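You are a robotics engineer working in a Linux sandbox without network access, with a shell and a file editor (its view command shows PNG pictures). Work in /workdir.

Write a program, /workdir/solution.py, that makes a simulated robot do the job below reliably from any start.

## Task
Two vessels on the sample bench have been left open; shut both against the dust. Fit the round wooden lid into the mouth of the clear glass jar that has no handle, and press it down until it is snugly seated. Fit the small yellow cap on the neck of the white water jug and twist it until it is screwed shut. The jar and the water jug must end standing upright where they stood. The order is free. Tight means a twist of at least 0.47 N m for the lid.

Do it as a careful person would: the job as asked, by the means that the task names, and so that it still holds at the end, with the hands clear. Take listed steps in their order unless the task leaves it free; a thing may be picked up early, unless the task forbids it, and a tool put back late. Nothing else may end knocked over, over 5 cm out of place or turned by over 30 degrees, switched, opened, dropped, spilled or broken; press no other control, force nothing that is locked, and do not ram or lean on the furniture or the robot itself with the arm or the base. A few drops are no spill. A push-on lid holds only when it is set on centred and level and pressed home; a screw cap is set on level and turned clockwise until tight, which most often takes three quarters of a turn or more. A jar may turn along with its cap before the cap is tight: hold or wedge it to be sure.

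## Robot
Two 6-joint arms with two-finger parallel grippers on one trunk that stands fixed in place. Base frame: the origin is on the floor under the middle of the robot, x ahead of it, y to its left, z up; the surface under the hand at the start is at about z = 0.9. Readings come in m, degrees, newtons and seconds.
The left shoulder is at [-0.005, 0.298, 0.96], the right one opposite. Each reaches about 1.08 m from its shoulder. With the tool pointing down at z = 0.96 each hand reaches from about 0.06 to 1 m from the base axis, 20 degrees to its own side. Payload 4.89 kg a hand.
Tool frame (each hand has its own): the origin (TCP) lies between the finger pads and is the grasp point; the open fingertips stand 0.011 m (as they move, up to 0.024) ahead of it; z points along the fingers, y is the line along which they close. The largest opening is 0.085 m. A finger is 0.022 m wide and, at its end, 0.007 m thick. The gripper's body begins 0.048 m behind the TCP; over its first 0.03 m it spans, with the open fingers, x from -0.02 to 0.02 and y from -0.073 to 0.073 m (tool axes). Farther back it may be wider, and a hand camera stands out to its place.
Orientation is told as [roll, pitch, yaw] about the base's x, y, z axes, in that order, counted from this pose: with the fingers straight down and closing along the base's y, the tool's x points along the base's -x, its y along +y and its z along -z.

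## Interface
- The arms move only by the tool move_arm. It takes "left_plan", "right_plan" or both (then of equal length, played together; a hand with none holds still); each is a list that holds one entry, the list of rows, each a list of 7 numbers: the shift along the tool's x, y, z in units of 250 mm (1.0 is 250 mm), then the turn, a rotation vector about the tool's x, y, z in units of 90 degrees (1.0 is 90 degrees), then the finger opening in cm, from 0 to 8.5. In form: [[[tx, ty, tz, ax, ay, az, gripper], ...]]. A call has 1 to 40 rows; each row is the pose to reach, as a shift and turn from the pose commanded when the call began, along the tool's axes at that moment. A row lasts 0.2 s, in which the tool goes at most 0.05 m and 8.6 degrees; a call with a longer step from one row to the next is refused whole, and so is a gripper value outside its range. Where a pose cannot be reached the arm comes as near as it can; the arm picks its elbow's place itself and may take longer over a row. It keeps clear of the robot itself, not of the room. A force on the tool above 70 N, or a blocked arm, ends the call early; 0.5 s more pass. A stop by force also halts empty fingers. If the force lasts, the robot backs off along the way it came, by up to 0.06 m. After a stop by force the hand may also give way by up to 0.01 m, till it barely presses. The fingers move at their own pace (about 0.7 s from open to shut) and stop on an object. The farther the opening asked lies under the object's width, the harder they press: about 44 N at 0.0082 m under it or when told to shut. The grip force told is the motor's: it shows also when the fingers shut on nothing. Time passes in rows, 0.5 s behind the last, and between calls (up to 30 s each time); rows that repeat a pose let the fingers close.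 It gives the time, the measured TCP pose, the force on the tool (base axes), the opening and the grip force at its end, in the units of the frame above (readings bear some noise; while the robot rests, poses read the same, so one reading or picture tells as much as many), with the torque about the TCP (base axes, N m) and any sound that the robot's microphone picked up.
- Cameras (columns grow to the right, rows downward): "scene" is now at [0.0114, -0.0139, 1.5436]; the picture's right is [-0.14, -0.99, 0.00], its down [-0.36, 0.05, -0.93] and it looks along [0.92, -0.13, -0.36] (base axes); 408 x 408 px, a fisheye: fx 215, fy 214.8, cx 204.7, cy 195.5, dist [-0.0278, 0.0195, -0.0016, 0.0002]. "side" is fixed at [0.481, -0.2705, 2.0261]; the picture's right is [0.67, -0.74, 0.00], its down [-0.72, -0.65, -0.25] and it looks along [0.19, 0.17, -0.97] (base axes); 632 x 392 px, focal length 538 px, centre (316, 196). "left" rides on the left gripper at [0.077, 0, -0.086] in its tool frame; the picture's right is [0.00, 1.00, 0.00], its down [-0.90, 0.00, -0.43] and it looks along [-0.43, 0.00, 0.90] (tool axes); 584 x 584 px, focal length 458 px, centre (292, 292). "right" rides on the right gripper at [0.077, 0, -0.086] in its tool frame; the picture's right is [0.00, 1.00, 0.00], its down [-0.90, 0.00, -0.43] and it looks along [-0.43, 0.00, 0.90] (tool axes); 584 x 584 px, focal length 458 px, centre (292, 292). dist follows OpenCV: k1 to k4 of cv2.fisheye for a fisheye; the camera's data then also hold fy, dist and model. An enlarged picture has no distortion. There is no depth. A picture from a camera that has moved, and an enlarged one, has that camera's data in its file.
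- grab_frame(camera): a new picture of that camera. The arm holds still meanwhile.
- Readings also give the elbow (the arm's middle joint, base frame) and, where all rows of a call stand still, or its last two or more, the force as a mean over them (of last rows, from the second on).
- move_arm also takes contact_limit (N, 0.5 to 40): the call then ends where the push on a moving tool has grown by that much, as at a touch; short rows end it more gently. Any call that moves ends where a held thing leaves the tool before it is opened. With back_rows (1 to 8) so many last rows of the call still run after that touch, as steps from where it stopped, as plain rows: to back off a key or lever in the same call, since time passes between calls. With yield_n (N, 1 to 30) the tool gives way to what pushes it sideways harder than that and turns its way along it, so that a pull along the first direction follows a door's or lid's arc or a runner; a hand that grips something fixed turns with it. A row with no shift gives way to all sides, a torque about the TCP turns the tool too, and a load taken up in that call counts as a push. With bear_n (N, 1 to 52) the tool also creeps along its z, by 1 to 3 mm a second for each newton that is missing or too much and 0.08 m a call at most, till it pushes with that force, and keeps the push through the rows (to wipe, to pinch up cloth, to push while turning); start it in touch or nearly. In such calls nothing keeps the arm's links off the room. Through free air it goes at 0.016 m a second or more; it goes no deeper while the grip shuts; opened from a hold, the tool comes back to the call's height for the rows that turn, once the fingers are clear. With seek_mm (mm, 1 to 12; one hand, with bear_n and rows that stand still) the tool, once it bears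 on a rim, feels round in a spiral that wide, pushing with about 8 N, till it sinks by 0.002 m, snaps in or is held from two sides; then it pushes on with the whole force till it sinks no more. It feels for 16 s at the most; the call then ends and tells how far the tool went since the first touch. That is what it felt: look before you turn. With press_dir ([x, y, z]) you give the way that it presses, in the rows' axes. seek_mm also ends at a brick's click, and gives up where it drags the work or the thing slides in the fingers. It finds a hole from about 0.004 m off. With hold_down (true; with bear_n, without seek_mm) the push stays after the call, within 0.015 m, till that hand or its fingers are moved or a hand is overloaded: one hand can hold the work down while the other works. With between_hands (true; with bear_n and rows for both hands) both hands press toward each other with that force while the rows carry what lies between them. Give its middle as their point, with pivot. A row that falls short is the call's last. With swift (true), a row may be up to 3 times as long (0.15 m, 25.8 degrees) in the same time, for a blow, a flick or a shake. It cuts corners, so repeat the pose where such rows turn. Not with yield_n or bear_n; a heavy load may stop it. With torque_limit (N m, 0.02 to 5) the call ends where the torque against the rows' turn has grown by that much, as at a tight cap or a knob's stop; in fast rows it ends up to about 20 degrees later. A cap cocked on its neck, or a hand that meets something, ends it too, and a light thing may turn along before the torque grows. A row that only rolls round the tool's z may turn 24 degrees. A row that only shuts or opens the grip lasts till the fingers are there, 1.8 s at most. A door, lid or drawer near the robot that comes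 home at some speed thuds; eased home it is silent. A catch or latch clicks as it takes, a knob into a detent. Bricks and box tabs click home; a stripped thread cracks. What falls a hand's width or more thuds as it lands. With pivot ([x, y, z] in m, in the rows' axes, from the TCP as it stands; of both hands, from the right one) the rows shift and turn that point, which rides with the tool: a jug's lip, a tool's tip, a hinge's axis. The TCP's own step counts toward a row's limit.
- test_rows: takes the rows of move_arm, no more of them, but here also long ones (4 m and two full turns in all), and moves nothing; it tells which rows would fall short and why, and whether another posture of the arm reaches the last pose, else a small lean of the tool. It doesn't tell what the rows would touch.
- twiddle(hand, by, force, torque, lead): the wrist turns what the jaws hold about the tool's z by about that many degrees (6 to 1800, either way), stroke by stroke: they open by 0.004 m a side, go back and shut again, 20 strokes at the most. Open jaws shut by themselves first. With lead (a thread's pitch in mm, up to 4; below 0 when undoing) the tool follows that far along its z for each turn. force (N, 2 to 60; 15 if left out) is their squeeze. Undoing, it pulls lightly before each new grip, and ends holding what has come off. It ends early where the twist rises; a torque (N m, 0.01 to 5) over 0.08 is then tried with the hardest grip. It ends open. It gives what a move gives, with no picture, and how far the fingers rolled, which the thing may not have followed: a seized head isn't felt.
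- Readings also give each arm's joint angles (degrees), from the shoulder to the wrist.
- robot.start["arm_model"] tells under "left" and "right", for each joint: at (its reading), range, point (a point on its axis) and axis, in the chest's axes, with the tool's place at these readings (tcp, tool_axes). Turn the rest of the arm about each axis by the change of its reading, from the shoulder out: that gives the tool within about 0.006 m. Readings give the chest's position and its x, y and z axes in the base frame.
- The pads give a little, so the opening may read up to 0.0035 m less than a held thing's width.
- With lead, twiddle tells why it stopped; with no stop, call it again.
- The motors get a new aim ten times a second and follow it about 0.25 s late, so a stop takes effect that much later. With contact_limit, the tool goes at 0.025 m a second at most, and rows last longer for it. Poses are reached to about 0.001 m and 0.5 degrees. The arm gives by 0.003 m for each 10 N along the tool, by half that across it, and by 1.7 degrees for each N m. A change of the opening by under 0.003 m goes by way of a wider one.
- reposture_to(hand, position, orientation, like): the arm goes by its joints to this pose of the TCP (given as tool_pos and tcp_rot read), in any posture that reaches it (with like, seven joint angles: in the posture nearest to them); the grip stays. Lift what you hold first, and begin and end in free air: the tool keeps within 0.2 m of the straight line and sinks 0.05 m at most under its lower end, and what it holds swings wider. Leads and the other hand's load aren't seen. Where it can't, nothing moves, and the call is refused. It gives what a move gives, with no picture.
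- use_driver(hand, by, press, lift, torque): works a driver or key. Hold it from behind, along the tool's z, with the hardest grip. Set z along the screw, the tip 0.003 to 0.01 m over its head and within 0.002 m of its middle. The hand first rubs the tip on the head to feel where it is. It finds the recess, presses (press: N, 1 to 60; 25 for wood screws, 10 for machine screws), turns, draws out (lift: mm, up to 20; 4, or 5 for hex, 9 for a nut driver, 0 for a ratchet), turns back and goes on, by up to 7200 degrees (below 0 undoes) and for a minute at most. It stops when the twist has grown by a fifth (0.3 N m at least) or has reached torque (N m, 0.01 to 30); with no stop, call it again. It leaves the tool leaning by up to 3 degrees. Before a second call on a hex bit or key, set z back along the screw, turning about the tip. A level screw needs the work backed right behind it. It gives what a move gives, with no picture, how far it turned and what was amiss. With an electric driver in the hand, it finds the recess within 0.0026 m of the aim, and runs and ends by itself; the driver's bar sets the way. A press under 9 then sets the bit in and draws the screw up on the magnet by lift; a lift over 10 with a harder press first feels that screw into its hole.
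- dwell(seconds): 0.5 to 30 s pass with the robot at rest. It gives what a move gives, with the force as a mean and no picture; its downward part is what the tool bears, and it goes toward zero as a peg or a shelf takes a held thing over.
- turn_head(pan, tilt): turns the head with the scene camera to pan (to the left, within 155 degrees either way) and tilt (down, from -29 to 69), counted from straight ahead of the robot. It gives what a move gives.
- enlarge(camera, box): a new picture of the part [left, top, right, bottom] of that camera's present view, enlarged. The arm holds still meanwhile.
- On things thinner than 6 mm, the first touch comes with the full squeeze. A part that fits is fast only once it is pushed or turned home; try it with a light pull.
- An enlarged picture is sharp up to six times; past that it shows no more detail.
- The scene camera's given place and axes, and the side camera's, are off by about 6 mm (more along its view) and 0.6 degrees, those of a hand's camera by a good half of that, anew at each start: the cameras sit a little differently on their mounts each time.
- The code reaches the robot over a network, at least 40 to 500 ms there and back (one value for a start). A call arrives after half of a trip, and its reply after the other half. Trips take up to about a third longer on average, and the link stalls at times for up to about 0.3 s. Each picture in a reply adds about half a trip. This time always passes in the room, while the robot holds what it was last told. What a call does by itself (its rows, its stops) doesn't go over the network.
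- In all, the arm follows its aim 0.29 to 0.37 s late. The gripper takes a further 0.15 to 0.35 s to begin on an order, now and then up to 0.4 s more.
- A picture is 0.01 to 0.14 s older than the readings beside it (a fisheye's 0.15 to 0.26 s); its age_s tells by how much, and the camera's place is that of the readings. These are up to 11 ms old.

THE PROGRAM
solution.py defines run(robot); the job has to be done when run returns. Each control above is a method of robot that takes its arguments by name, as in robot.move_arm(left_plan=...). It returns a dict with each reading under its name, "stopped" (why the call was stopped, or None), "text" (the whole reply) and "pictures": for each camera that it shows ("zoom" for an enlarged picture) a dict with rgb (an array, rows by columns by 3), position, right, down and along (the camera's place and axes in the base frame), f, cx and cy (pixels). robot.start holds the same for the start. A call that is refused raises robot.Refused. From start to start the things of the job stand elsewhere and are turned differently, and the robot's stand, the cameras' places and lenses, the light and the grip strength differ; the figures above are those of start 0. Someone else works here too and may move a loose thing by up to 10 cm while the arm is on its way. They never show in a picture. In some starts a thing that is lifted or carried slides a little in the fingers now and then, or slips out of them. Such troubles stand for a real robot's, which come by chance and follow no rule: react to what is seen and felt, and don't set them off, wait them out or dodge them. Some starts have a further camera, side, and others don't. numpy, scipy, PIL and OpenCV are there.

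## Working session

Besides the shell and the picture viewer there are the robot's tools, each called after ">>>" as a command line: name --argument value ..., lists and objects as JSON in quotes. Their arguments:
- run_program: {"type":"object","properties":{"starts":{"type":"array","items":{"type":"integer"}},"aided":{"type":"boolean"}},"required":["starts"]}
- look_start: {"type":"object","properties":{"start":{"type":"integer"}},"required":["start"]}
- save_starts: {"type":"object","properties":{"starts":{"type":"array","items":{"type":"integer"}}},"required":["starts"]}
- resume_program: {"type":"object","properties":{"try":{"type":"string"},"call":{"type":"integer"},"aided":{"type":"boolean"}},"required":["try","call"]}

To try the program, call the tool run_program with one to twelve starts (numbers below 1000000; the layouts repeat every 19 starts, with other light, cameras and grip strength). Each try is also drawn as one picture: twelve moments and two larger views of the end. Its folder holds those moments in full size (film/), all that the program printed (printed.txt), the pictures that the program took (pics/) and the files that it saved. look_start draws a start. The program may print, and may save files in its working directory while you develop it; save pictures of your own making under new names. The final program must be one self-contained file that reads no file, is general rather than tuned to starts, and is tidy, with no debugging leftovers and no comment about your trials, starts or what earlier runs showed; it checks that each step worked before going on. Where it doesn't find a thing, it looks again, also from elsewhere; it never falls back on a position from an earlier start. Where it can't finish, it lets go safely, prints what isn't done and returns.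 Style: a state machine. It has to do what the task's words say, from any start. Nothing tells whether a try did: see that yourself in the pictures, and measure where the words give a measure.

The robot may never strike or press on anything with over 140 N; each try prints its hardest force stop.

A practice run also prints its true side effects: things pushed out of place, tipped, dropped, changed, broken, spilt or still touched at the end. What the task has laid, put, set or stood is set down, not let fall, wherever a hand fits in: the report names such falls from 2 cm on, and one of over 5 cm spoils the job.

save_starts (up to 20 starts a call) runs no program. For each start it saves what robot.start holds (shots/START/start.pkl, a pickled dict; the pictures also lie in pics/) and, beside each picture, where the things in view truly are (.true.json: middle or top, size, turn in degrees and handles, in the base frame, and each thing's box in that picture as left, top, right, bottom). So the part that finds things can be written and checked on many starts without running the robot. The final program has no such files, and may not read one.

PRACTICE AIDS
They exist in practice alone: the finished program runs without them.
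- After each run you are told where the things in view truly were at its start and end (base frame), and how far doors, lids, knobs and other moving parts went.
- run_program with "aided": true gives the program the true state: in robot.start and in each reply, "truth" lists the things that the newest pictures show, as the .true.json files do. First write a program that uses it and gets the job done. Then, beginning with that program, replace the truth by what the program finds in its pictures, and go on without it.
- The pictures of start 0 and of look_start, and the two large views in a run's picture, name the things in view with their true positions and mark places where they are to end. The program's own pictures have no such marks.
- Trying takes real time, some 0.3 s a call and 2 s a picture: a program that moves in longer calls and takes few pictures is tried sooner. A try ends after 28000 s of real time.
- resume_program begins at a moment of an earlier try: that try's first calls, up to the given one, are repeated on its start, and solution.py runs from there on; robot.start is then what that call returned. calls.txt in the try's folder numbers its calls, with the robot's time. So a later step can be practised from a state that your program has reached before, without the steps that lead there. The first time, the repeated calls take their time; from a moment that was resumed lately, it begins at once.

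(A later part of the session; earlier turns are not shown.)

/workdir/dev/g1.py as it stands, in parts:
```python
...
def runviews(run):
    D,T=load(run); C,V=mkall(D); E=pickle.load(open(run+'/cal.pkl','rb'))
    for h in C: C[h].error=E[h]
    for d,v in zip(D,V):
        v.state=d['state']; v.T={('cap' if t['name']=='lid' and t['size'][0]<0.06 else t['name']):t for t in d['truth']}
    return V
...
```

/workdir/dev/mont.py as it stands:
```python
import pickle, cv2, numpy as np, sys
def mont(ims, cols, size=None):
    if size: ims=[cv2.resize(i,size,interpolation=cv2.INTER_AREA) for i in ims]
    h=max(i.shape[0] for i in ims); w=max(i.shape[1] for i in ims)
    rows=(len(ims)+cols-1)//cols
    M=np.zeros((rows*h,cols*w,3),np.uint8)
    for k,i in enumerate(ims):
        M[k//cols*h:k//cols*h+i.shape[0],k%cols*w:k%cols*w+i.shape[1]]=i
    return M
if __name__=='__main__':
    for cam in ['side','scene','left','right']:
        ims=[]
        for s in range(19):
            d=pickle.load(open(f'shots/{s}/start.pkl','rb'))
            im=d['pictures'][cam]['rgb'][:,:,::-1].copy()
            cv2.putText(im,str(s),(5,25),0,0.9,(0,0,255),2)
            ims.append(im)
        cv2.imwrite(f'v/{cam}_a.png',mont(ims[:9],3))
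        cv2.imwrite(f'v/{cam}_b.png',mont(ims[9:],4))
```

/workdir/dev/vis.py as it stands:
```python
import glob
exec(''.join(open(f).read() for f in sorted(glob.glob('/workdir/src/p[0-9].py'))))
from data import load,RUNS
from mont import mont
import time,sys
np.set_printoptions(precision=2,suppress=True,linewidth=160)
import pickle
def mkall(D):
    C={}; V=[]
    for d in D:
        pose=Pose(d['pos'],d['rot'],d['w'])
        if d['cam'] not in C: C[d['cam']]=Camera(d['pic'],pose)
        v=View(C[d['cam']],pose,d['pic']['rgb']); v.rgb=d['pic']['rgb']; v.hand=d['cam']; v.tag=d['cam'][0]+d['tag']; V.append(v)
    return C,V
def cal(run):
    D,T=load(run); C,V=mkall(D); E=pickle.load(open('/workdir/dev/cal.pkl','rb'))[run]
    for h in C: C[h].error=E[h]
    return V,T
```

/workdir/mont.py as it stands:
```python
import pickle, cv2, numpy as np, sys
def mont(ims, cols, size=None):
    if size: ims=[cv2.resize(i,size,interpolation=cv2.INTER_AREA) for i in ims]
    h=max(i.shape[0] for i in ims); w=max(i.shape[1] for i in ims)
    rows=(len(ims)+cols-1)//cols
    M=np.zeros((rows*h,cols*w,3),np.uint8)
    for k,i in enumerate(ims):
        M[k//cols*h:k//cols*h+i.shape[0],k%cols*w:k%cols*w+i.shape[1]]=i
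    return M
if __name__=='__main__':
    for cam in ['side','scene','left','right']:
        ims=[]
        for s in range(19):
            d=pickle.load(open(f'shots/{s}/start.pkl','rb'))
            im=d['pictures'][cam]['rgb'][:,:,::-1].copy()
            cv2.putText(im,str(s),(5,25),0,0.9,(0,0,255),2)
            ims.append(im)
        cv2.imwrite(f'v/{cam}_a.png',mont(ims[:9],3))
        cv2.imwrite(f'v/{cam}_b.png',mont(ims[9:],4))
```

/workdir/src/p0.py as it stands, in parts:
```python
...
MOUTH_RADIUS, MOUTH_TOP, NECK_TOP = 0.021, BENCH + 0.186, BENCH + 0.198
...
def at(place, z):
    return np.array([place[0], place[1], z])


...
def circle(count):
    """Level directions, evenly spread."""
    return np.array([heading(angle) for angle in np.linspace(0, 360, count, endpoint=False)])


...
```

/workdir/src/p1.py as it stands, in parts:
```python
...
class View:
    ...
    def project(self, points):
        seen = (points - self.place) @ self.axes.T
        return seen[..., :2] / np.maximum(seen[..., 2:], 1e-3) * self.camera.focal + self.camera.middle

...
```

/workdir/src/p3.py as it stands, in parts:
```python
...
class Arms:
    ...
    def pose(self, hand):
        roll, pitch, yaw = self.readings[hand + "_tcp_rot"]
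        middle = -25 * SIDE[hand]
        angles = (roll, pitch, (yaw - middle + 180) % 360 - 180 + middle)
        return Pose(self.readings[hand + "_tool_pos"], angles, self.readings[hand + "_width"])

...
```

>>> run_program --starts '[60,61,62,65]' --aided true

```text
start 60: the program ran to its end; ended at 1184 s after 538 calls; force stops 0; side effects: none; picture: runs/037_start60/film.png
truly, at the start (base frame, m): sample jar middle [0.51, 0.047, 0.982], turned 90.0 degrees; deionised water jug middle [0.521, -0.095, 0.999], turned -17.0 degrees; lid middle [0.49, -0.2, 0.911], turned 90.0 degrees; lid middle [0.53, 0.16, 0.913], turned 90.0 degrees; measuring jug middle [0.53, -0.343, 0.972], turned -70.0 degrees; sponge middle [0.49, 0.3, 0.916]
truly, at the end (base frame, m): sample jar middle [0.51, 0.047, 0.982], turned 90.0 degrees; deionised water jug middle [0.521, -0.095, 0.999], turned -17.0 degrees; measuring jug middle [0.53, -0.343, 0.972], turned -70.0 degrees; sponge middle [0.49, 0.3, 0.916]; sample scale tare button middle [0.666, 0.31, 0.964], slid to -0.0 (shut 0.0, open 0.002); lid middle [0.53, 0.16, 0.913], turned 90.0 degrees
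truly, parts that move: sample scale tare button slides from 0 (shut) to 2 (open) mm: -0 at the start, -0 to -0 on the way, -0 at the end; right sample bench drawer slides from 0 (shut) to 415 (open) mm: 0 at the start, 0 to 0 on the way, 0 at the end; left sample bench drawer slides from 0 (shut) to 415 (open) mm: 0 at the start, 0 to 0 on the way, 0 at the end; spray bottle trigger turns from 0 (shut) to 20 (open) degrees: -0 at the start, -0 to -0 on the way, -0 at the end
 taken the right way up
park_cap#183 set_down#183 turn_cap_over#186 set_down#194 set_down#200 reach_for_cap#203 grasp_cap#207 hover_cap#214 
AGAIN the jug kept moving
hover_cap#218 
AGAIN the jug kept moving
hover_cap#221 
AGAIN the jug kept moving
hover_cap#224 
AGAIN the jug kept moving
hover_cap#227 
TROUBLE the jug kept moving
let_go#230 set_down#230 survey#236 find_things#245 reach_for_cap#254 grasp_cap#257 hover_cap#264 
AGAIN the jug kept moving
hover_cap#268 
AGAIN the jug kept moving
hover_cap#271 
AGAIN the jug kept moving
hover_cap#274 
AGAIN the jug kept moving
hover_cap#277 set_cap#282 (seek)

AGAIN the cap did not go over the jug's neck
hover_cap#285 
AGAIN the jug kept moving
hover_cap#291 
TROUBLE the jug kept moving
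let_go#295 set_down#295 survey#301 find_things#310 reach_for_cap#319 grasp_cap#322 hover_cap#329 set_cap#335 (seek)

AGAIN the cap did not go over the jug's neck
hover_cap#338 
AGAIN the jug kept moving
hover_cap#342 
AGAIN the jug kept moving
hover_cap#345 
AGAIN the jug kept moving
hover_cap#348 
AGAIN the jug kept moving
hover_cap#351 
AGAIN the jug kept moving
hover_cap#354 
TROUBLE the jug kept moving
let_go#357 set_down#357 survey#363 find_things#372 reach_for_cap#381 grasp_cap#384 hover_cap#391 
AGAIN the jug kept moving
hover_cap#395 
AGAIN the jug kept moving
hover_cap#398 
AGAIN the jug kept moving
hover_cap#401 
AGAIN the jug kept moving
hover_cap#404 
AGAIN the jug kept moving
hover_cap#407 
AGAIN the jug kept moving
hover_cap#410 
TROUBLE the jug kept moving
let_go#413 set_down#413 survey#419 find_things#428 reach_for_cap#437 grasp_cap#440 hover_cap#447 
AGAIN the jug kept moving
hover_cap#451 
AGAIN the jug kept moving
hover_cap#454 
AGAIN the jug kept moving
hover_cap#457 
AGAIN the jug kept moving
hover_cap#460 
AGAIN the jug kept moving
hover_cap#463 
AGAIN the jug kept moving
hover_cap#466 
TROUBLE the jug kept moving
let_go#469 set_down#469 survey#475 find_things#484 reach_for_cap#493 grasp_cap#496 hover_cap#503 
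AGAIN the jug kept moving
hover_cap#507 set_cap#512 (seek)

AGAIN the cap did not go over the jug's neck
hover_cap#515 
AGAIN the jug kept moving
hover_cap#519 
AGAIN the jug kept moving
hover_cap#522 
AGAIN the jug kept moving
hover_cap#525 
AGAIN the jug kept moving
hover_cap#528 
TROUBLE the jug kept moving
let_go#531 set_down#531 retire#537 Not done: the jar is not shut with its lid; a hand was stopped on its way.
Not done: the jug is not shut with its cap; the jug kept moving.
twists [] cpu 122

start 61: the program ran to its end; ended at 1952 s after 790 calls; force stops 0; side effects: none; picture: runs/037_start61/film.png
truly, at the start (base frame, m): sample jar middle [0.634, 0.173, 0.982], turned 170.0 degrees; deionised water jug middle [0.704, -0.102, 0.999], turned 76.0 degrees; sample scale tare button middle [0.616, 0.41, 0.964], slid to -0.0 (shut 0.0, open 0.002); lid middle [0.44, -0.1, 0.911], turned 90.0 degrees; lid middle [0.48, 0.26, 0.913], turned 90.0 degrees; sponge middle [0.44, 0.4, 0.916]; measuring jug middle [0.615, -0.32, 0.972], turned -70.0 degrees; spray bottle trigger middle [0.88, 0.237, 1.125], turned to -0.0 degrees (shut 0.0, open 20.0); sample scale middle [0.76, 0.47, 1.11], turned -90.0 degrees
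truly, at the end (base frame, m): sample jar middle [0.629, 0.179, 0.982], turned 162.0 degrees; deionised water jug middle [0.705, -0.109, 0.999], turned 80.0 degrees; sponge middle [0.44, 0.4, 0.916]; lid middle [0.626, 0.17, 1.075], turned 84.0 degrees; measuring jug middle [0.615, -0.32, 0.972], turned -70.0 degrees; sample scale tare button middle [0.616, 0.41, 0.964], slid to -0.0 (shut 0.0, open 0.002); lid middle [0.473, -0.173, 0.911], turned -6.0 degrees
truly, parts that move: sample scale tare button slides from 0 (shut) to 2 (open) mm: -0 at the start, -0 to -0 on the way, -0 at the end; spray bottle trigger turns from 0 (shut) to 20 (open) degrees: -0 at the start, -0 to -0 on the way, -0 at the end; analyser hood turns from 0 (shut) to 95 (open) degrees: -0 at the start, -0 to -0 on the way, -0 at the end; left sample bench drawer slides from 0 (shut) to 415 (open) mm: 0 at the start, 0 to 0 on the way, 0 at the end; analyser start button slides from 0 (shut) to 4 (open) mm: -0 at the start, -0 to -0 on the way, -0 at the end; top left reference sample cabinet drawer slides from 0 (shut) to 125 (open) mm: 0 at the start, 0 to 0 on the way, 0 at the end; right sample bench drawer slides from 0 (shut) to 415 (open) mm: 0 at the start, 0 to 0 on the way, 0 at the end
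l; the commanded pose is now the measured one
survey#443 find_things#452 reach_for_cap#457 grasp_cap#460 
AGAIN the cap could not be taken the right way up
park_cap#467 set_down#467    #468 heard: thud
   #468 stopped in row 20 (right hand): the held thing left the tool; the commanded pose is now the measured one
turn_cap_over#471 reach_for_cap#474 grasp_cap#477 
AGAIN the cap could not be taken the right way up
park_cap#484 set_down#484 turn_cap_over#489 set_down#497 set_down#503 reach_for_cap#506 grasp_cap#510 hover_cap#517 set_cap#523 (seek)

AGAIN the cap did not go over the jug's neck
hover_cap#526 set_cap#532 (seek)

AGAIN the cap did not go over the jug's neck
hover_cap#535 
AGAIN the jug kept moving
hover_cap#539 
AGAIN the jug kept moving
hover_cap#542 
TROUBLE the jug kept moving
let_go#547 set_down#547 survey#553 find_things#562 reach_for_cap#567 grasp_cap#570 hover_cap#577 set_cap#583 (seek)

AGAIN the cap did not go over the jug's neck
hover_cap#586 set_cap#592 (seek)

AGAIN the cap did not go over the jug's neck
hover_cap#595 
AGAIN the jug kept moving
hover_cap#601 
AGAIN the jug kept moving
hover_cap#607 set_cap#613 (seek)

AGAIN the cap did not go over the jug's neck
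hover_cap#616 set_cap#622 (seek)

AGAIN the cap did not go over the jug's neck
hover_cap#625 set_cap#631 (seek)

TROUBLE the cap did not go over the jug's neck
let_go#634 set_down#634 survey#640 find_things#649 reach_for_cap#654 grasp_cap#657 hover_cap#664 
AGAIN the jug kept moving
hover_cap#670 
AGAIN the jug kept moving
hover_cap#676 
AGAIN the jug kept moving
hover_cap#682 set_cap#688 (seek)

AGAIN the cap did not go over the jug's neck
hover_cap#691 
AGAIN the jug kept moving
hover_cap#697 
AGAIN the jug kept moving
hover_cap#703 
TROUBLE the jug kept moving
let_go#709 set_down#709 survey#715 find_things#724 reach_for_cap#729 grasp_cap#732 hover_cap#739 set_cap#745 (seek)

AGAIN the cap did not go over the jug's neck
hover_cap#748 
AGAIN the jug kept moving
hover_cap#754 
AGAIN the jug kept moving
hover_cap#760 
AGAIN the jug kept moving
hover_cap#766 
AGAIN the jug kept moving
hover_cap#772 
AGAIN the jug kept moving
hover_cap#778 
TROUBLE the jug kept moving
let_go#784 set_down#784    #787 heard: thud
   #787 stopped in row 3 (right hand): the held thing left the tool; the commanded pose is now the measured one
retire#789 Not done: the jar is not shut with its lid; the lid was not found.
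Not done: the jug is not shut with its cap; the jug kept moving.
twists [] cpu 300

start 62: the program ran to its end; ended at 271 s after 134 calls; force stops 0; side effects: none; picture: runs/037_start62/film.png
truly, at the start (base frame, m): sample jar middle [0.519, 0.08, 0.982], turned 161.0 degrees; deionised water jug middle [0.786, -0.257, 0.999], turned -44.0 degrees; measuring jug middle [0.58, -0.335, 0.972], turned -70.0 degrees; lid middle [0.54, -0.15, 0.911], turned 90.0 degrees; lid middle [0.58, 0.21, 0.913], turned 90.0 degrees; sponge middle [0.54, 0.35, 0.916]
truly, at the end (base frame, m): sample jar middle [0.519, 0.08, 0.982], turned 161.0 degrees; deionised water jug middle [0.786, -0.256, 0.999], turned -45.0 degrees; measuring jug middle [0.58, -0.335, 0.972], turned -70.0 degrees; lid middle [0.519, 0.08, 1.067], turned 91.0 degrees; sponge middle [0.54, 0.35, 0.916]
truly, parts that move: sample scale tare button slides from 0 (shut) to 2 (open) mm: -0 at the start, -0 to -0 on the way, -0 at the end; left sample bench drawer slides from 0 (shut) to 415 (open) mm: 0 at the start, 0 to 0 on the way, 0 at the end; right sample bench drawer slides from 0 (shut) to 415 (open) mm: 0 at the start, 0 to 0 on the way, 0 at the end; analyser hood turns from 0 (shut) to 95 (open) degrees: -0 at the start, -0 to -0 on the way, -0 at the end
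survey#0 find_things#9 reach_for_lid#14 grasp_lid#18 hover_lid#29 seat_lid#35 release_lid#46 press_lid#48 (top -0.4)
   #54 heard: snap
reach_for_cap#59 grasp_cap#62 hover_cap#69 
AGAIN the jug kept moving
hover_cap#73 set_cap#78 (seek)
run_cap_down#82 tighten_cap#117 (top -2.0)
   #132 stopped in row 6 (right hand): the held thing left the tool; the commanded pose is now the measured one
retire#133 The jar is shut.
The jug is shut.
twists [0.02, -0.07, -0.04, -0.14, 0.46, 0.61, 0.71] cpu 16

start 65: the program ran to its end; ended at 350 s after 143 calls; force stops 0; side effects: none; picture: runs/037_start65/film.png
truly, at the start (base frame, m): sample jar middle [0.555, 0.002, 0.982], turned 161.0 degrees; deionised water jug middle [0.889, -0.098, 0.999], turned -3.0 degrees; measuring jug middle [0.53, -0.252, 0.972], turned -70.0 degrees; lid middle [0.49, -0.1, 0.911], turned 90.0 degrees; lid middle [0.53, 0.26, 0.913], turned 90.0 degrees
truly, at the end (base frame, m): sample jar middle [0.555, 0.002, 0.982], turned 161.0 degrees; deionised water jug middle [0.889, -0.098, 0.999], turned -5.0 degrees; measuring jug middle [0.53, -0.252, 0.972], turned -70.0 degrees; sponge middle [0.49, 0.4, 0.916]; sample scale tare button middle [0.666, 0.41, 0.964], slid to -0.0 (shut 0.0, open 0.002); lid middle [0.555, 0.002, 1.067], turned 81.0 degrees
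truly, parts that move: sample scale tare button slides from 0 (shut) to 2 (open) mm: -0 at the start, -0 to -0 on the way, -0 at the end; spray bottle trigger turns from 0 (shut) to 20 (open) degrees: -0 at the start, -0 to -0 on the way, -0 at the end; analyser hood turns from 0 (shut) to 95 (open) degrees: -0 at the start, -0 to -0 on the way, -0 at the end; left sample bench drawer slides from 0 (shut) to 415 (open) mm: 0 at the start, 0 to 0 on the way, 0 at the end; right sample bench drawer slides from 0 (shut) to 415 (open) mm: 0 at the start, 0 to 0 on the way, 0 at the end
survey#0 find_things#9 reach_for_lid#14 grasp_lid#18 hover_lid#28 seat_lid#35 release_lid#44 press_lid#46 (top -0.3)
   #52 heard: snap
reach_for_cap#57 grasp_cap#60 hover_cap#67 set_cap#73 (seek)

AGAIN the cap did not go over the jug's neck
hover_cap#76 set_cap#82 (seek)
run_cap_down#86 tighten_cap#123 (top -1.8)
   #141 stopped in row 5 (right hand): the held thing left the tool; the commanded pose is now the measured one
retire#142 The jar is shut.
The jug is shut.
twists [-0.12, -0.24, -0.25, 0.44, 0.55, 0.57, 0.57, 0.53] cpu 16
```

```bash
cd /workdir && head -c 1800 runs/037_start60/printed.txt; echo; echo ======; head -c 2600 runs/037_start61/printed.txt
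```

```text
survey#0 find_things#9 reach_for_lid#14 
TROUBLE a hand was stopped on its way
let_go#16 survey#16 find_things#26 reach_for_lid#35 
TROUBLE a hand was stopped on its way
let_go#37 survey#37 find_things#47 reach_for_lid#56 
TROUBLE a hand was stopped on its way
let_go#58 survey#58 find_things#68 reach_for_lid#77 
TROUBLE a hand was stopped on its way
let_go#79 survey#79 find_things#89 reach_for_lid#98 
TROUBLE a hand was stopped on its way
let_go#100 survey#100 find_things#110 reach_for_lid#119 
TROUBLE a hand was stopped on its way
let_go#121 survey#121 find_things#131 reach_for_cap#140 grasp_cap#143 
AGAIN the cap could not be taken the right way up
park_cap#150 set_down#150 turn_cap_over#155 set_down#163 set_down#169 reach_for_cap#172 grasp_cap#176 
AGAIN the cap could not be taken the right way up
park_cap#183 set_down#183 turn_cap_over#186 set_down#194 set_down#200 reach_for_cap#203 grasp_cap#207 hover_cap#214 
AGAIN the jug kept moving
hover_cap#218 
AGAIN the jug kept moving
hover_cap#221 
AGAIN the jug kept moving
hover_cap#224 
AGAIN the jug kept moving
hover_cap#227 
TROUBLE the jug kept moving
let_go#230 set_down#230 survey#236 find_things#245 reach_for_cap#254 grasp_cap#257 hover_cap#264 
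AGAIN the jug kept moving
hover_cap#268 
AGAIN the jug kept moving
hover_cap#271 
AGAIN the jug kept moving
hover_cap#274 
AGAIN the jug kept moving
hover_cap#277 set_cap#282 (seek)

AGAIN the cap did not go over the jug's neck
hover_cap#285 
AGAIN the jug kept moving
hover_cap#291 
TROUBLE the jug kept moving
let_go#295 set_down#295 survey#301 find_things#310 reach_for_cap#319 grasp_cap#322 hover_cap#329 set_cap#335 (seek)

AGAIN the cap did not go over the jug's neck
hover_cap#338 
AGAIN the jug kept moving
hover_cap#342 
AGAIN the jug kept moving
hover_cap#345 
AGAIN the 
======
survey#0 find_things#9 reach_for_lid#14 
AGAIN there is no room for both hands at the lid
slide_lid#14 (top -0.5)
reach_for_lid#23 grasp_lid#26 hover_lid#35    #36 stopped in row 18 (right hand): the held thing left the tool; the commanded pose is now the measured one

TROUBLE the lid slipped from the hands
let_go#36 survey#37 find_things#46 press_lid#51 (top 5.2)

AGAIN the lid did not go home in the jar
centre_lid#57 release_lid#66 press_lid#68 (top 5.2)

AGAIN the lid did not go home in the jar
centre_lid#74 
TROUBLE the lid was not felt between the hands
let_go#86 survey#88 find_things#97 look_elsewhere#102 find_things#105 look_elsewhere#110 find_things#113 look_elsewhere#118 find_things#121 look_elsewhere#126 find_things#129 press_lid#134 (top 8.3)

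AGAIN the lid did not go home in the jar
centre_lid#140 
TROUBLE the lid was not felt between the hands
let_go#152 survey#153 find_things#162 look_elsewhere#167 find_things#170 look_elsewhere#175 find_things#178 look_elsewhere#183 find_things#186 look_elsewhere#191 find_things#194 press_lid#199 (top 8.4)

AGAIN the lid did not go home in the jar
centre_lid#205 
TROUBLE the lid was not felt between the hands
let_go#217 survey#218 find_things#227 press_lid#232 (top 4.9)

AGAIN the lid did not go home in the jar
centre_lid#238 
TROUBLE the lid was not felt between the hands
let_go#250 survey#251 find_things#260 look_elsewhere#265 find_things#268 look_elsewhere#273 find_things#276 look_elsewhere#281 find_things#284 look_elsewhere#289 find_things#292 
TROUBLE the lid was not found
let_go#297 survey#297 find_things#306 reach_for_cap#311 grasp_cap#314 
AGAIN the cap kept moving
reach_for_cap#317 grasp_cap#321 
AGAIN the cap kept moving
reach_for_cap#324 grasp_cap#328 hover_cap#335 set_cap#341 (seek)

AGAIN the cap did not go over the jug's neck
hover_cap#344 set_cap#350 (seek)

AGAIN the cap did not go over the jug's neck
hover_cap#353 
AGAIN the jug kept moving
hover_cap#359 
AGAIN the jug kept moving
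hover_cap#365 
TROUBLE the jug kept moving
let_go#371 set_down#371 survey#377 find_things#386 reach_for_cap#391 grasp_cap#394 hover_cap#401 
AGAIN the jug kept moving
hover_cap#407 
AGAIN the jug kept moving
hover_cap#413 
AGAIN the jug kept moving
hover_cap#419 set_cap#425 (seek)

AGAIN the cap did not go over the jug's neck
hover_cap#428 
AGAIN the jug kept moving
hover_cap#432 
AGAIN the jug kept moving
hover_cap#435 
TROUBLE the jug kept moving
let_go#438 set_down#438    #441 heard: thud
   #441 stopped in row 2 (right hand): the held thing left the tool; the commanded pose is now the measured one
survey#443 
```

```bash
cd /workdir && sed -n '/== reach_for_lid/,/== survey/p' runs/037_start60/log.txt | head -22 | cut -c1-330; echo; sed -n '/== hover_cap #214/,/== hover_cap #224/p' runs/037_start60/log.txt | cut -c1-200
```

```text
== reach_for_lid #14
  #15 t41 L [0.4198, 0.2402, 1.2096] [-0.1, -8.1, -121.6] F[0.3, 0.0, -0.1] T[-0.02, 0.03, 0.02] w0.0503 g0.1 R [0.4195, -0.2399, 1.2101] [-0.2, -4.4, 19.1] F[0.8, 0.5, -0.5] T[-0.03, 0.04, -0.01] w0.0503 g0.0 
  #16 t44 L [0.4189, 0.2394, 1.2105] [-0.4, -11.8, 178.0] F[0.4, -0.6, -0.8] T[0.0, 0.04, 0.0] w0.0503 g0.1 R [0.4203, -0.24, 1.21] [0.2, -12.0, -4.9] F[-0.1, -0.3, -0.6] T[0.01, -0.01, 0.03] w0.0503 g0.1 

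TROUBLE a hand was stopped on its way
== let_go #16
== survey #16
== reach_for_lid #35
  #36 t94 L [0.4205, 0.2405, 1.2104] [0.1, -7.8, -121.2] F[0.0, -0.4, -1.0] T[0.01, 0.03, 0.03] w0.0507 g0.0 R [0.4199, -0.2404, 1.2101] [-0.2, -4.5, 18.8] F[-0.4, -0.2, 0.1] T[0.02, 0.03, -0.03] w0.0505 g0.0 
  #37 t97 L [0.427, 0.2336, 1.2085] [-0.6, -11.9, 177.2] F[-0.3, -0.5, 0.2] T[0.01, 0.01, -0.02] w0.0507 g0.0 R [0.4229, -0.2042, 1.2047] [-0.1, -11.9, -5.0] F[-0.4, 0.7, 0.3] T[-0.01, -0.02, -0.02] w0.0505 g0.0 

TROUBLE a hand was stopped on its way
== let_go #37
== survey #37
== reach_for_lid #56
  #57 t147 L [0.4196, 0.2399, 1.2098] [-0.2, -7.7, -121.3] F[-0.2, -0.6, -0.7] T[-0.04, -0.02, 0.02] w0.0503 g0.2 R [0.4204, -0.2409, 1.21] [-0.1, -4.4, 19.1] F[0.4, 0.2, -0.8] T[0.01, 0.01, 0.01] w0.0505 g0.0 
  #58 t150 L [0.4264, 0.2337, 1.2067] [-0.6, -11.9, 177.0] F[-0.5, -0.6, -0.7] T[-0.01, 0.02, -0.01] w0.0503 g0.1 R [0.4239, -0.2042, 1.2056] [-0.1, -12.2, -5.1] F[-0.5, -0.3, 0.4] T[0.02, -0.01, -0.02] w0.0505 g0.1 

TROUBLE a hand was stopped on its way
== let_go #58
== survey #58
== reach_for_lid #77

== hover_cap #214
  #215 t560 R [0.6984, -0.2231, 1.1694] [0.2, -21.8, -40.4] F[0.6, 0.2, 0.6] T[-0.01, -0.01, -0.03] w0.0472 g28.5 
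  #216 look right jar [0.51, 0.047, 0.982] y90.0 t0 jug [0.521, -0.095, 0.999] y-17.0 t0 cap [0.703, -0.226, 1.153] y170.0 t0 lid [0.53, 0.16, 0.913] y90.0 t0
   follow [ 4.5587 -0.     27.7405] 21.4 err [ 0.0847 -0.9598 -0.0495]
  #217 t563 R [0.5178, -0.0985, 1.1685] [0.0, -21.2, 35.0] F[-0.5, 0.7, 0.0] T[0.02, 0.0, -0.03] w0.0472 g28.3 
  #218 look right jar [0.51, 0.047, 0.982] y90.0 t0 jug [0.521, -0.095, 0.999] y-17.0 t0 cap [0.522, -0.095, 1.152] y-115.0 t1 lid [0.53, 0.16, 0.913] y90.0 t0
   follow [ 2.6164 -0.     30.055 ] 19.5 err [ 2.7048  1.3348 -1.4671]
   search hollow 1.086 [ 0.562  -0.0886] 0.66
   spot jug moved 41.5 err [41.3 10.2]

AGAIN the jug kept moving
== hover_cap #218
  #219 look right jar [0.51, 0.047, 0.982] y90.0 t0 jug [0.521, -0.095, 0.999] y-17.0 t0 cap [0.522, -0.095, 1.152] y-115.0 t1 lid [0.53, 0.16, 0.913] y90.0 t0
   follow [ 2.8841  0.     29.7525] 19.8 err [ 2.4108  1.1289 -1.2819]
  #220 t565 R [0.5555, -0.0878, 1.1716] [-0.3, -19.7, 34.1] F[-0.1, -0.3, -0.4] T[-0.02, -0.02, -0.05] w0.0472 g27.8 
  #221 look right jar [0.51, 0.047, 0.982] y90.0 t0 jug [0.521, -0.095, 0.999] y-17.0 t0 cap [0.559, -0.085, 1.155] y-116.0 t2 lid [0.53, 0.16, 0.913] y90.0 t0
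   follow [ 3.0018  0.     29.68  ] 19.9 err [ 2.5316  1.096  -1.3544]
   search hollow 1.086 [ 0.518  -0.1007] 0.71
   spot jug moved 47.2 err [-3.6 -4.2]

AGAIN the jug kept moving
== hover_cap #221
  #222 look right jar [0.51, 0.047, 0.982] y90.0 t0 jug [0.521, -0.095, 0.999] y-17.0 t0 cap [0.559, -0.085, 1.155] y-116.0 t2 lid [0.53, 0.16, 0.913] y90.0 t0
   follow [ 2.6772  0.     30.0248] 19.5 err [ 2.8819  1.331  -1.5695]
  #223 t567 R [0.5121, -0.1045, 1.1706] [0.0, -19.4, 35.2] F[0.1, -1.5, -0.4] T[0.01, 0.02, 0.0] w0.0472 g28.8 
  #224 look right jar [0.51, 0.047, 0.982] y90.0 t0 jug [0.521, -0.095, 0.999] y-17.0 t0 cap [0.516, -0.102, 1.154] y-114.0 t3 lid [0.53, 0.16, 0.913] y90.0 t0
   follow [ 2.9609  0.     29.4543] 19.9 err [ 1.8125  1.5297 -1.1655]
   search hollow 1.086 [ 0.562 -0.09 ] 0.73
   spot jug moved 45.4 err [40.4  6.8]

AGAIN the jug kept moving
== hover_cap #224
```

```bash
cd /workdir && cat dev/show.py dev/g1.py; grep -n "   grip" -B1 runs/037_start6?/log.txt | cut -c1-170 | grep -v "^--" | sed 's/runs.037_start//; s/jar \[.*\] y[-0-9.]* t[0-9]* jug \[[^]]*\] y[-0-9.]* t[0-9]*//' | head -40
```

```text
import sys,pickle,cv2,numpy as np
from mont import mont
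run=sys.argv[1]; cols=int(sys.argv[2]); tags=sys.argv[3:]
D={d['tag']:d for d in pickle.load(open(run+'/data.pkl','rb'))}
ims=[]
for t in tags:
    im=cv2.imdecode(D[t]['pic']['jpg'],1)[...,::-1].copy(); cv2.putText(im,t+D[t]['cam'][0],(3,18),0,0.6,(0,0,255),2); ims.append(im)
cv2.imwrite('/workdir/v/a.png',mont(ims,cols,(440,440) if cols>2 else None))
from vis import *
def runviews(run):
    D,T=load(run); C,V=mkall(D); E=pickle.load(open(run+'/cal.pkl','rb'))
    for h in C: C[h].error=E[h]
    for d,v in zip(D,V):
        v.state=d['state']; v.T={('cap' if t['name']=='lid' and t['size'][0]<0.06 else t['name']):t for t in d['truth']}
    return V
def cappts(view,foot,lean,shape):
    return view.pose.point(Pose.putting(foot,np.zeros(3),0,lean,SHUT).local(shape))
def fit(view,foot,lean,R=0.024,H=0.022,bev=0.001):
    ring=lambda r,z:np.array([at((0,0),z)+r*heading(a) for a in range(0,360,6)])
    shape=np.vstack([ring(R,0),ring(R,H-bev),ring(R-bev,H)])
    near=cv2.fillConvexPoly(np.zeros(view.light.shape,np.uint8),cv2.convexHull(view.project(cappts(view,foot,lean,drum((0,0),R+0.009,-0.009,H+0.009))).astype(np.int32)),1)
    y=(view.warm-view.red>TH)&(view.red>-0.25)
    mask=cv2.morphologyEx(near*y,cv2.MORPH_OPEN,np.ones((7,7),np.uint8))
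    edge=max(cv2.findContours(mask,cv2.RETR_EXTERNAL,cv2.CHAIN_APPROX_NONE)[0],key=cv2.contourArea)[:,0]
    ways=np.array([heading(a)[:2] for a in range(0,360,5)]).T
    ext=(edge@ways).max(axis=0)
    f=lambda p:(view.project(cappts(view,p[:3]/1000,p[3],shape))@ways).max(axis=0)-ext
    r=least_squares(f,np.append(foot*1000,lean),loss='cauchy')
    return r.x[:3]/1000,r.x[3],np.abs(r.fun),mask,view.project(cappts(view,r.x[:3]/1000,r.x[3],shape))
TH=0.75
if __name__=='__main__':
  ims=[]
  for run in ('../runs/017_start2','../runs/017_start0'):
    for v in runviews(run):
        if v.state!='hover_cap': continue
        c=np.array(v.T['cap']['centre']); 
        foot,lean,res,mask,pts=fit(v,np.array([0.006,0,0.029]),20)
        cen=cappts(v,foot,lean,np.array([[0,0,0.011]]))[0]
        print(v.tag,'foot',foot*1000,'lean %.1f'%lean,'tilt true',v.T['cap']['tilt'],'centre err (tool)',(v.pose.local(cen)-v.pose.local(c))*1000,'res %.1f %.1f'%(np.median(res),res.max()))
        im=v.rgb[...,::-1].copy(); cs=cv2.findContours(mask,cv2.RETR_EXTERNAL,cv2.CHAIN_APPROX_NONE)[0]; cv2.drawContours(im,cs,-1,(255,0,0),1)
        for p in pts: im[int(round(p[1])),int(round(p[0]))]=(0,0,255)
        ims.append(np.hstack([im[250:500,160:420],cv2.cvtColor(np.uint8(np.clip((v.warm-v.red)*80+60,0,255)),cv2.COLOR_GRAY2BGR)[250:500,160:420]]))
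  cv2.imwrite('../v/a.png',mont(ims[:12],3,None))
60/log.txt-254-  #150 look right  cap [0.49, -0.2, 0.911] y90.0 t0 lid [0.53, 0.16, 0.
60/log.txt:255:   grip [ 6.9701  0.     25.7318] 34.2 [ 6.0989  0.     27.7765 34.4965] True
60/log.txt-302-  #183 look right  cap [0.702, -0.229, 0.911] y170.0 t180 lid [0.53, 0.
60/log.txt:303:   grip [ 3.7731  0.     26.8166] 21.8 [ 3.0223  0.     28.0445 23.4329] True
60/log.txt-348-  #214 look right  cap [0.703, -0.227, 0.911] y170.0 t0 lid [0.53, 0.16
60/log.txt:349:   grip [ 4.9686 -0.     27.4143] 21.8 [ 4.1124  0.     30.2443 22.3963] False
60/log.txt-452-  #264 look right  cap [0.703, -0.226, 0.911] y170.0 t0 lid [0.53, 0.16
60/log.txt:453:   grip [ 4.5223 -0.     26.4318] 22.0 [ 2.1094  0.     29.9778 21.8313] False
60/log.txt-593-  #329 look right  cap [0.703, -0.225, 0.911] y169.0 t0 lid [0.53, 0.16
60/log.txt:594:   grip [ 4.699   0.     27.9993] 22.2 [ 2.9903  0.     31.5301 22.1481] False
60/log.txt-728-  #391 look right  cap [0.704, -0.224, 0.911] y169.0 t0 lid [0.53, 0.16
60/log.txt:729:   grip [ 6.2495 -0.     29.0686] 21.9 [ 4.6482  0.     32.4608 22.1234] False
60/log.txt-852-  #447 look right  cap [0.703, -0.222, 0.911] y169.0 t0 lid [0.53, 0.16
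60/log.txt:853:   grip [ 5.6438 -0.     27.282 ] 22.1 [ 3.8374  0.     30.876  22.1221] False
60/log.txt-976-  #503 look right  cap [0.704, -0.223, 0.911] y169.0 t0 lid [0.53, 0.16
60/log.txt:977:   grip [ 5.369   0.     26.6467] 22.2 [ 2.6926  0.     30.5819 22.0715] False
61/log.txt-605-  #335 look right  cap [0.44, -0.099, 0.911] y90.0 t0 lid [0.626, 0.17
61/log.txt:606:   grip [ 5.9146 -0.     29.1242] 22.2 [ 4.2617  0.     31.4226 22.0563] False
61/log.txt-742-  #401 look right  cap [0.441, -0.106, 0.911] y98.0 t0 lid [0.626, 0.1
61/log.txt:743:   grip [ 5.9498 -0.     27.0669] 22.3 [ 3.9543  0.     29.0799 22.914 ] False
61/log.txt-890-  #467 look right  cap [0.415, -0.085, 0.911] y8.0 t180 lid [0.626, 0.
61/log.txt:891:   grip [ 3.8324 -0.     27.3527] 22.0 [ 1.2723  0.     28.2222 25.3685] True
61/log.txt-922-  #484 look right  cap [0.436, -0.103, 0.911] y9.0 t180 lid [0.626, 0.
61/log.txt:923:   grip [ 4.7553 -0.     26.4232] 21.8 [ 3.6738  0.     25.3253 26.9541] True
61/log.txt-970-  #517 look right  cap [0.472, -0.163, 0.911] y-28.0 t0 lid [0.626, 0.
61/log.txt:971:   grip [ 5.8023 -0.     25.5729] 21.8 [ 4.2233  0.     27.1993 22.6458] False
61/log.txt-1095-  #577 look right  cap [0.471, -0.164, 0.911] y-34.0 t0 lid [0.626, 0
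61/log.txt:1096:   grip [ 4.6675  0.     28.0941] 22.0 [ 3.8787  0.     29.8344 22.6169] False
61/log.txt-1279-  #664 look right  cap [0.473, -0.163, 0.911] y-30.0 t0 lid [0.626, 0
61/log.txt:1280:   grip [ 4.6542 -0.     26.9156] 22.0 [ 4.022   0.     28.2727 22.9399] False
61/log.txt-1443-  #739 look right  cap [0.474, -0.162, 0.911] y-21.0 t0 lid [0.626, 0
61/log.txt:1444:   grip [ 5.6691  0.     28.4463] 22.0 [ 3.8227  0.     30.4856 22.7453] False
62/log.txt-100-  #69 look right  cap [0.54, -0.15, 0.911] y90.0 t0 lid [0.519, 0.08, 
62/log.txt:101:   grip [ 5.2128  0.     27.5745] 22.2 [ 4.6674  0.     31.0579 22.4244] False
65/log.txt-98-  #67 look right  cap [0.49, -0.102, 0.911] y90.0 t0 lid [0.555, 0.002,
65/log.txt:99:   grip [ 8.7211  0.     27.1913] 34.1 [10.0569  0.     26.5119 35.906 ] False
```

```bash
cd /workdir && cat > dev/g3.py <<'EOF'
from g1 import *
ims=[]
for run,tags in (('037_start60',('150','183','214','218','221','224')),('037_start61',('335','340','341','467','484','517')),('037_start65',('67','72','73')),('037_start62',('69','73','78'))):
    for v in runviews('../runs/'+run):
        if v.tag[1:] in tags:
            im=v.rgb.copy()
            if 'deionised water jug' in v.T:
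                for z in (MOUTH_TOP,NECK_TOP):
                    for p in v.project(at(v.T['deionised water jug']['centre'],z)+MOUTH_RADIUS*circle(24)): cv2.circle(im,tuple(np.int32(p)),1,(255,0,0) if z==MOUTH_TOP else (0,0,255),-1)
            im=im[90:520,110:480].copy(); cv2.putText(im,run[-2:]+v.tag,(3,18),0,0.6,(255,0,0),2); ims.append(cv2.resize(im,None,fx=0.7,fy=0.7)[...,::-1])
cv2.imwrite('../v/a.png',mont(ims,6,None))
EOF
cd dev && python3 g3.py
```

```text
(no output)
```

View /workdir/v/a.png

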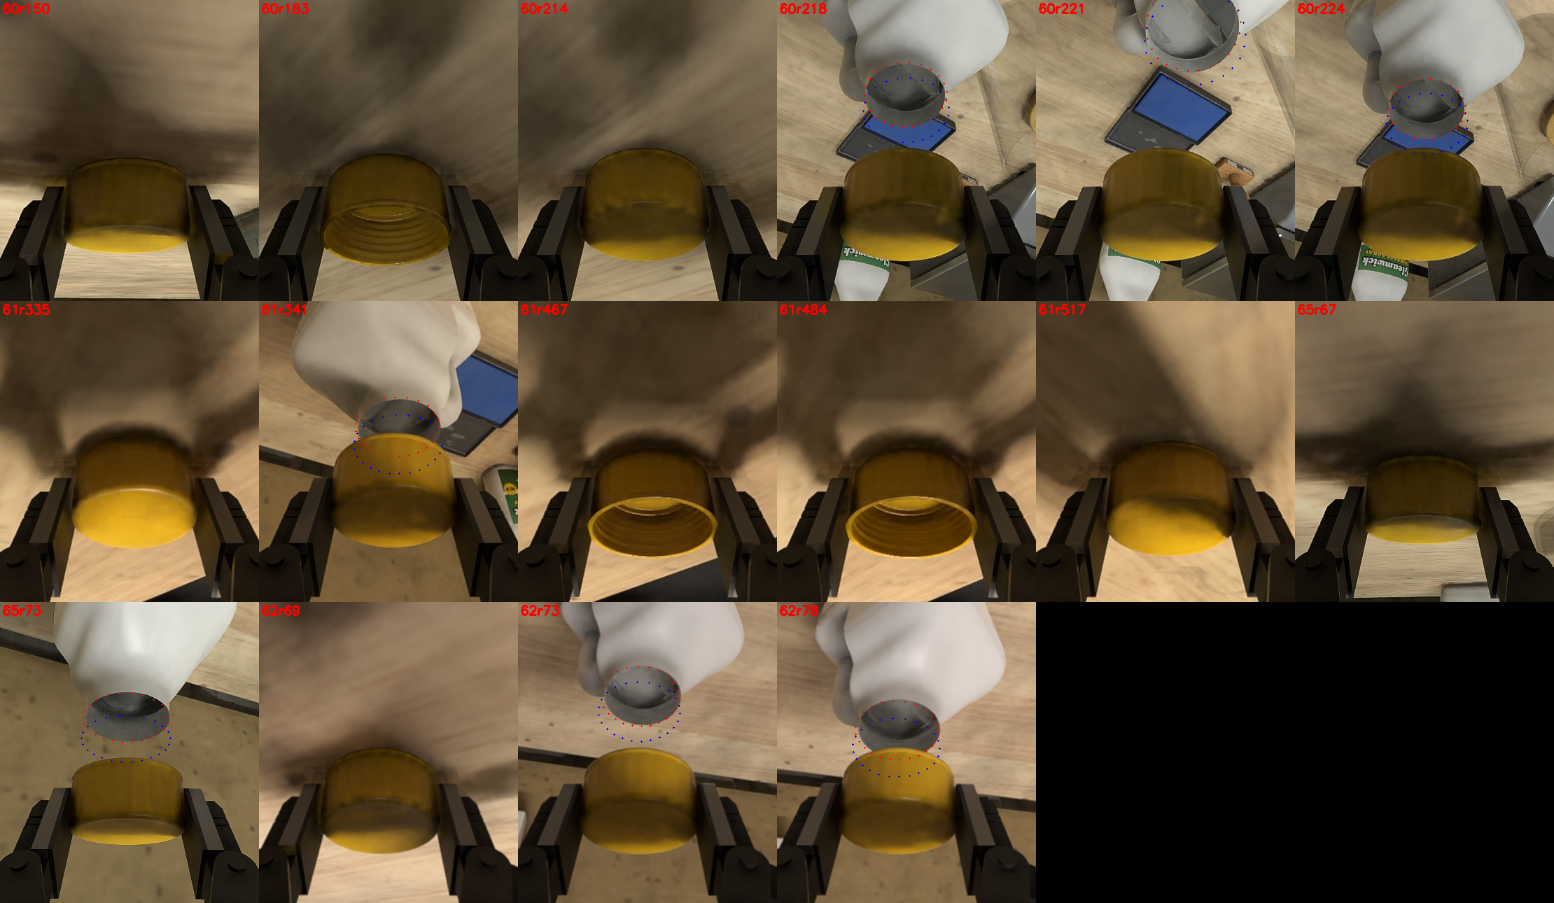

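```bash
cd /workdir && for r in 030_start57 030_start58 037_start62 037_start65 037_start61 037_start60; do echo "# $r"; grep -B3 -A3 "== set_cap" runs/$r/log.txt | grep -v "search\|^--\|== set" | sed -E 's/T\[[^]]*\]//; s/\[.stopped in row.*//' | cut -c1-125 | head -16; done
```

```text
# 030_start57
   follow [ 3.6695  0.     27.8188] 22.0 err [-0.0905 -0.4532 -0.5921]
   spot jug moved 1.1 err [-0.8 -0.3]
  #73 t165 R [0.8456, -0.3597, 1.1339] [0.0, -21.8, 3.7] F[-0.5, 0.8, 0.5]  w0.0475 g29.3 
  #74 t168 R [0.8444, -0.3601, 1.1249] [0.0, -21.9, 4.2] F[-0.8, -0.4, 0.1]  w0.0475 g28.1 
  #75 t174 R [0.8466, -0.3598, 1.1091] [0.2, -22.1, 4.0] F[0.6, -0.4, 2.0]  w0.0475 g28.1 ['the right tool went since the fir
# 030_start58
   follow [ 3.2871  0.     22.5506] 14.6 err [-0.6962 -0.1491 -0.2418]
   spot jug moved 0.3 err [-0.9 -0.2]
  #139 t300 R [0.8217, -0.0869, 1.1285] [-0.2, -14.8, 24.2] F[-0.5, 0.2, 0.1]  w0.0471 g36.7 
  #140 t302 R [0.8217, -0.088, 1.1198] [-0.2, -15.0, 24.2] F[0.5, -0.7, 0.3]  w0.0471 g37.3 
  #141 t306 R [0.8223, -0.0873, 1.1044] [-0.1, -14.9, 24.2] F[-0.8, 0.5, 0.3]  w0.0471 g37.8 ['the right tool went since the 
# 037_start62
   follow [ 4.3872  0.     28.3542] 21.2 err [ 0.5855 -0.0514 -0.3745]
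   spot jug moved 0.2 err [-1.5 -0. ]
  #79 t152 R [0.7784, -0.2579, 1.1351] [-0.2, -21.1, 11.8] F[-0.4, 0.1, 0.1]  w0.0475 g24.4 
  #80 t154 R [0.7782, -0.2576, 1.1258] [-0.2, -21.2, 11.8] F[0.8, -0.7, 2.6]  w0.0475 g24.6 
  #81 t162 R [0.7808, -0.2569, 1.11] [-0.1, -21.0, 11.8] F[0.0, 0.7, 1.5]  w0.0475 g24.8 ['the right tool went since the firs
# 037_start65
   follow [ 3.9772  0.     33.0781] 32.1 err [ 5.5342  2.4468 -2.5042]
   spot jug moved 0.7 err [-1.2 -0.4]
  #74 t173 R [0.8745, -0.1036, 1.1365] [-0.1, -32.2, 21.2] F[0.2, -1.0, -0.7]  w0.0473 g30.4 
  #75 t176 R [0.8754, -0.1034, 1.1263] [-0.1, -32.5, 21.2] F[-0.5, -0.5, -1.0]  w0.0473 g30.2 
  #76 t194 R [0.874, -0.097, 1.1263] [0.2, -32.8, 20.4] F[-2.5, -0.9, 7.9]  w0.0473 g29.9 ['the right tool went since the fir
   follow [ 4.6687  0.     32.1581] 32.3 err [ 3.5949  2.1765 -1.9361]
   spot jug moved 0.2 err [-0.9 -0.1]
  #83 t201 R [0.8757, -0.1027, 1.1361] [-0.1, -31.9, 21.0] F[-0.5, 0.8, 0.2]  w0.0473 g30.8 
  #84 t204 R [0.8754, -0.1034, 1.1266] [-0.2, -32.2, 21.0] F[0.1, 0.0, 1.5]  w0.0473 g29.6 
  #85 t219 R [0.8798, -0.1012, 1.11] [0.3, -33.1, 20.8] F[1.5, 0.6, 1.7]  w0.0473 g29.7 ['the right tool went since the first
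# 037_start61
   follow [ 6.1226  0.     29.8109] 20.9 err [ 0.7188  0.1538 -0.8805]
   spot jug moved 2.7 err [-6.3 -8.7]
  #342 t913 R [0.693, -0.1127, 1.1364] [0.1, -21.0, 26.0] F[0.5, 0.1, -0.3]  w0.047 g29.5 
  #343 t916 R [0.6933, -0.1126, 1.1275] [0.1, -21.1, 26.0] F[-0.1, 0.3, -0.4]  w0.047 g29.2 
  #344 t934 R [0.6968, -0.1128, 1.1268] [0.5, -22.0, 25.8] F[1.0, 1.1, 8.4]  w0.047 g28.9 ['the right tool went since the fir
   follow [ 8.1299  0.     25.7614] 24.2 err [0.3658 0.3977 0.07  ]
   spot jug moved 2.7 err [-8.4 -9.6]
  #351 t941 R [0.6939, -0.1127, 1.1338] [-0.2, -24.2, 26.0] F[0.2, -0.3, -0.7]  w0.0463 g28.7 
  #352 t944 R [0.6931, -0.113, 1.1245] [0.2, -24.3, 26.2] F[-0.1, 0.7, 1.3]  w0.0463 g28.4 
  #353 t961 R [0.692, -0.119, 1.1252] [0.1, -25.0, 23.1] F[0.8, 3.3, 8.5]  w0.0463 g28.5 ['the right tool went since the firs
   follow [ 4.3865  0.     29.0506] 20.3 err [ 0.8186  1.043  -1.5368]
   spot jug moved 4.4 err [-6.6 -8.9]
  #426 t1088 R [0.6924, -0.1135, 1.1357] [-0.1, -20.4, 26.1] F[-0.2, -0.1, -0.1]  w0.0472 g30.0 
  #427 t1091 R [0.6923, -0.1126, 1.126] [-0.1, -20.4, 26.1] F[0.1, 0.1, 1.6]  w0.0472 g30.0 
  #428 t1108 R [0.6891, -0.1091, 1.1252] [-0.3, -21.4, 26.6] F[1.2, -3.6, 6.9]  w0.0472 g31.1 ['the right tool went since the
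   follow [ 5.12    0.     26.4632] 20.6 err [ 0.5072  0.1101 -1.1237]
# 037_start60
   follow [ 4.7546  0.     25.6531] 22.3 err [-1.3856 -0.819   0.4981]
   spot jug moved 4.4 err [-11.7 -12.3]
  #283 t672 R [0.5054, -0.1089, 1.1329] [0.3, -22.2, 35.0] F[0.3, 0.4, -0.8]  w0.047 g28.6 
  #284 t674 R [0.5058, -0.1099, 1.1239] [0.2, -22.2, 35.0] F[-1.0, -0.2, 0.4]  w0.047 g29.2 
  #285 t692 R [0.5001, -0.1077, 1.1238] [-0.4, -22.7, 34.6] F[0.7, -3.5, 9.9]  w0.047 g28.8 ['the right tool went since the f
   follow [ 4.1566  0.     28.1983] 21.7 err [-0.669  -0.5644  0.018 ]
   spot jug moved 4.9 err [-10.3 -11.1]
  #336 t792 R [0.5047, -0.1088, 1.135] [0.0, -21.4, 34.8] F[0.4, -0.6, -0.5]  w0.0471 g28.1 
  #337 t795 R [0.5061, -0.1089, 1.1258] [-0.1, -21.6, 34.8] F[-0.6, -0.6, 0.5]  w0.0471 g28.4 
  #338 t812 R [0.4998, -0.1068, 1.1254] [-0.1, -22.2, 34.8] F[0.1, -1.9, 6.1]  w0.0471 g29.2 ['the right tool went since the 
   follow [ 4.3235  0.     27.2882] 21.2 err [ 0.3724 -0.5378 -0.5048]
   spot jug moved 5.2 err [12.7 12.6]
  #513 t1128 R [0.5282, -0.0853, 1.135] [-0.2, -21.2, 36.1] F[0.2, -0.2, -0.2]  w0.0471 g28.1 
  #514 t1130 R [0.5292, -0.0854, 1.1244] [-0.2, -21.2, 36.1] F[-0.6, 0.1, 0.7]  w0.0471 g28.9 
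  #515 t1148 R [0.5228, -0.0867, 1.1243] [-0.6, -21.5, 35.7] F[0.9, -2.5, 6.0]  w0.0471 g28.6 ['the right tool went since the
```

```bash
cd /workdir && cat > dev/g3.py <<'EOF'
from g1 import *
ims=[]
for run in ('030_start57','030_start58','037_start60','037_start61','037_start62','037_start65'):
    seen={}
    V=runviews('../runs/'+run)
    for v in V:
        if v.state in('reach_for_cap','grasp_cap') and 'cap' in v.T and v.pose.opening>0.055:
            t=v.T['cap']; k=(v.state,t['tilt']); seen[k]=seen.get(k,0)+1
            if seen[k]>2: continue
            c=np.array(t['centre']); m=v.project(c); s=0.034*458/np.linalg.norm(v.place-c)
            im=cv2.resize(cv2.getRectSubPix(v.rgb,(int(2*s),int(2*s)),tuple(map(float,m))),(160,160),interpolation=cv2.INTER_CUBIC)
            cv2.putText(im,run[-2:]+v.tag+' %d'%t['tilt'],(3,12),0,0.45,(255,0,0),1); ims.append(im[...,::-1])
cv2.imwrite('../v/a.png',mont(ims,8,None))
EOF
cd dev && python3 g3.py
```

```text
bash:  1678 Killed                     python3 g3.py
```

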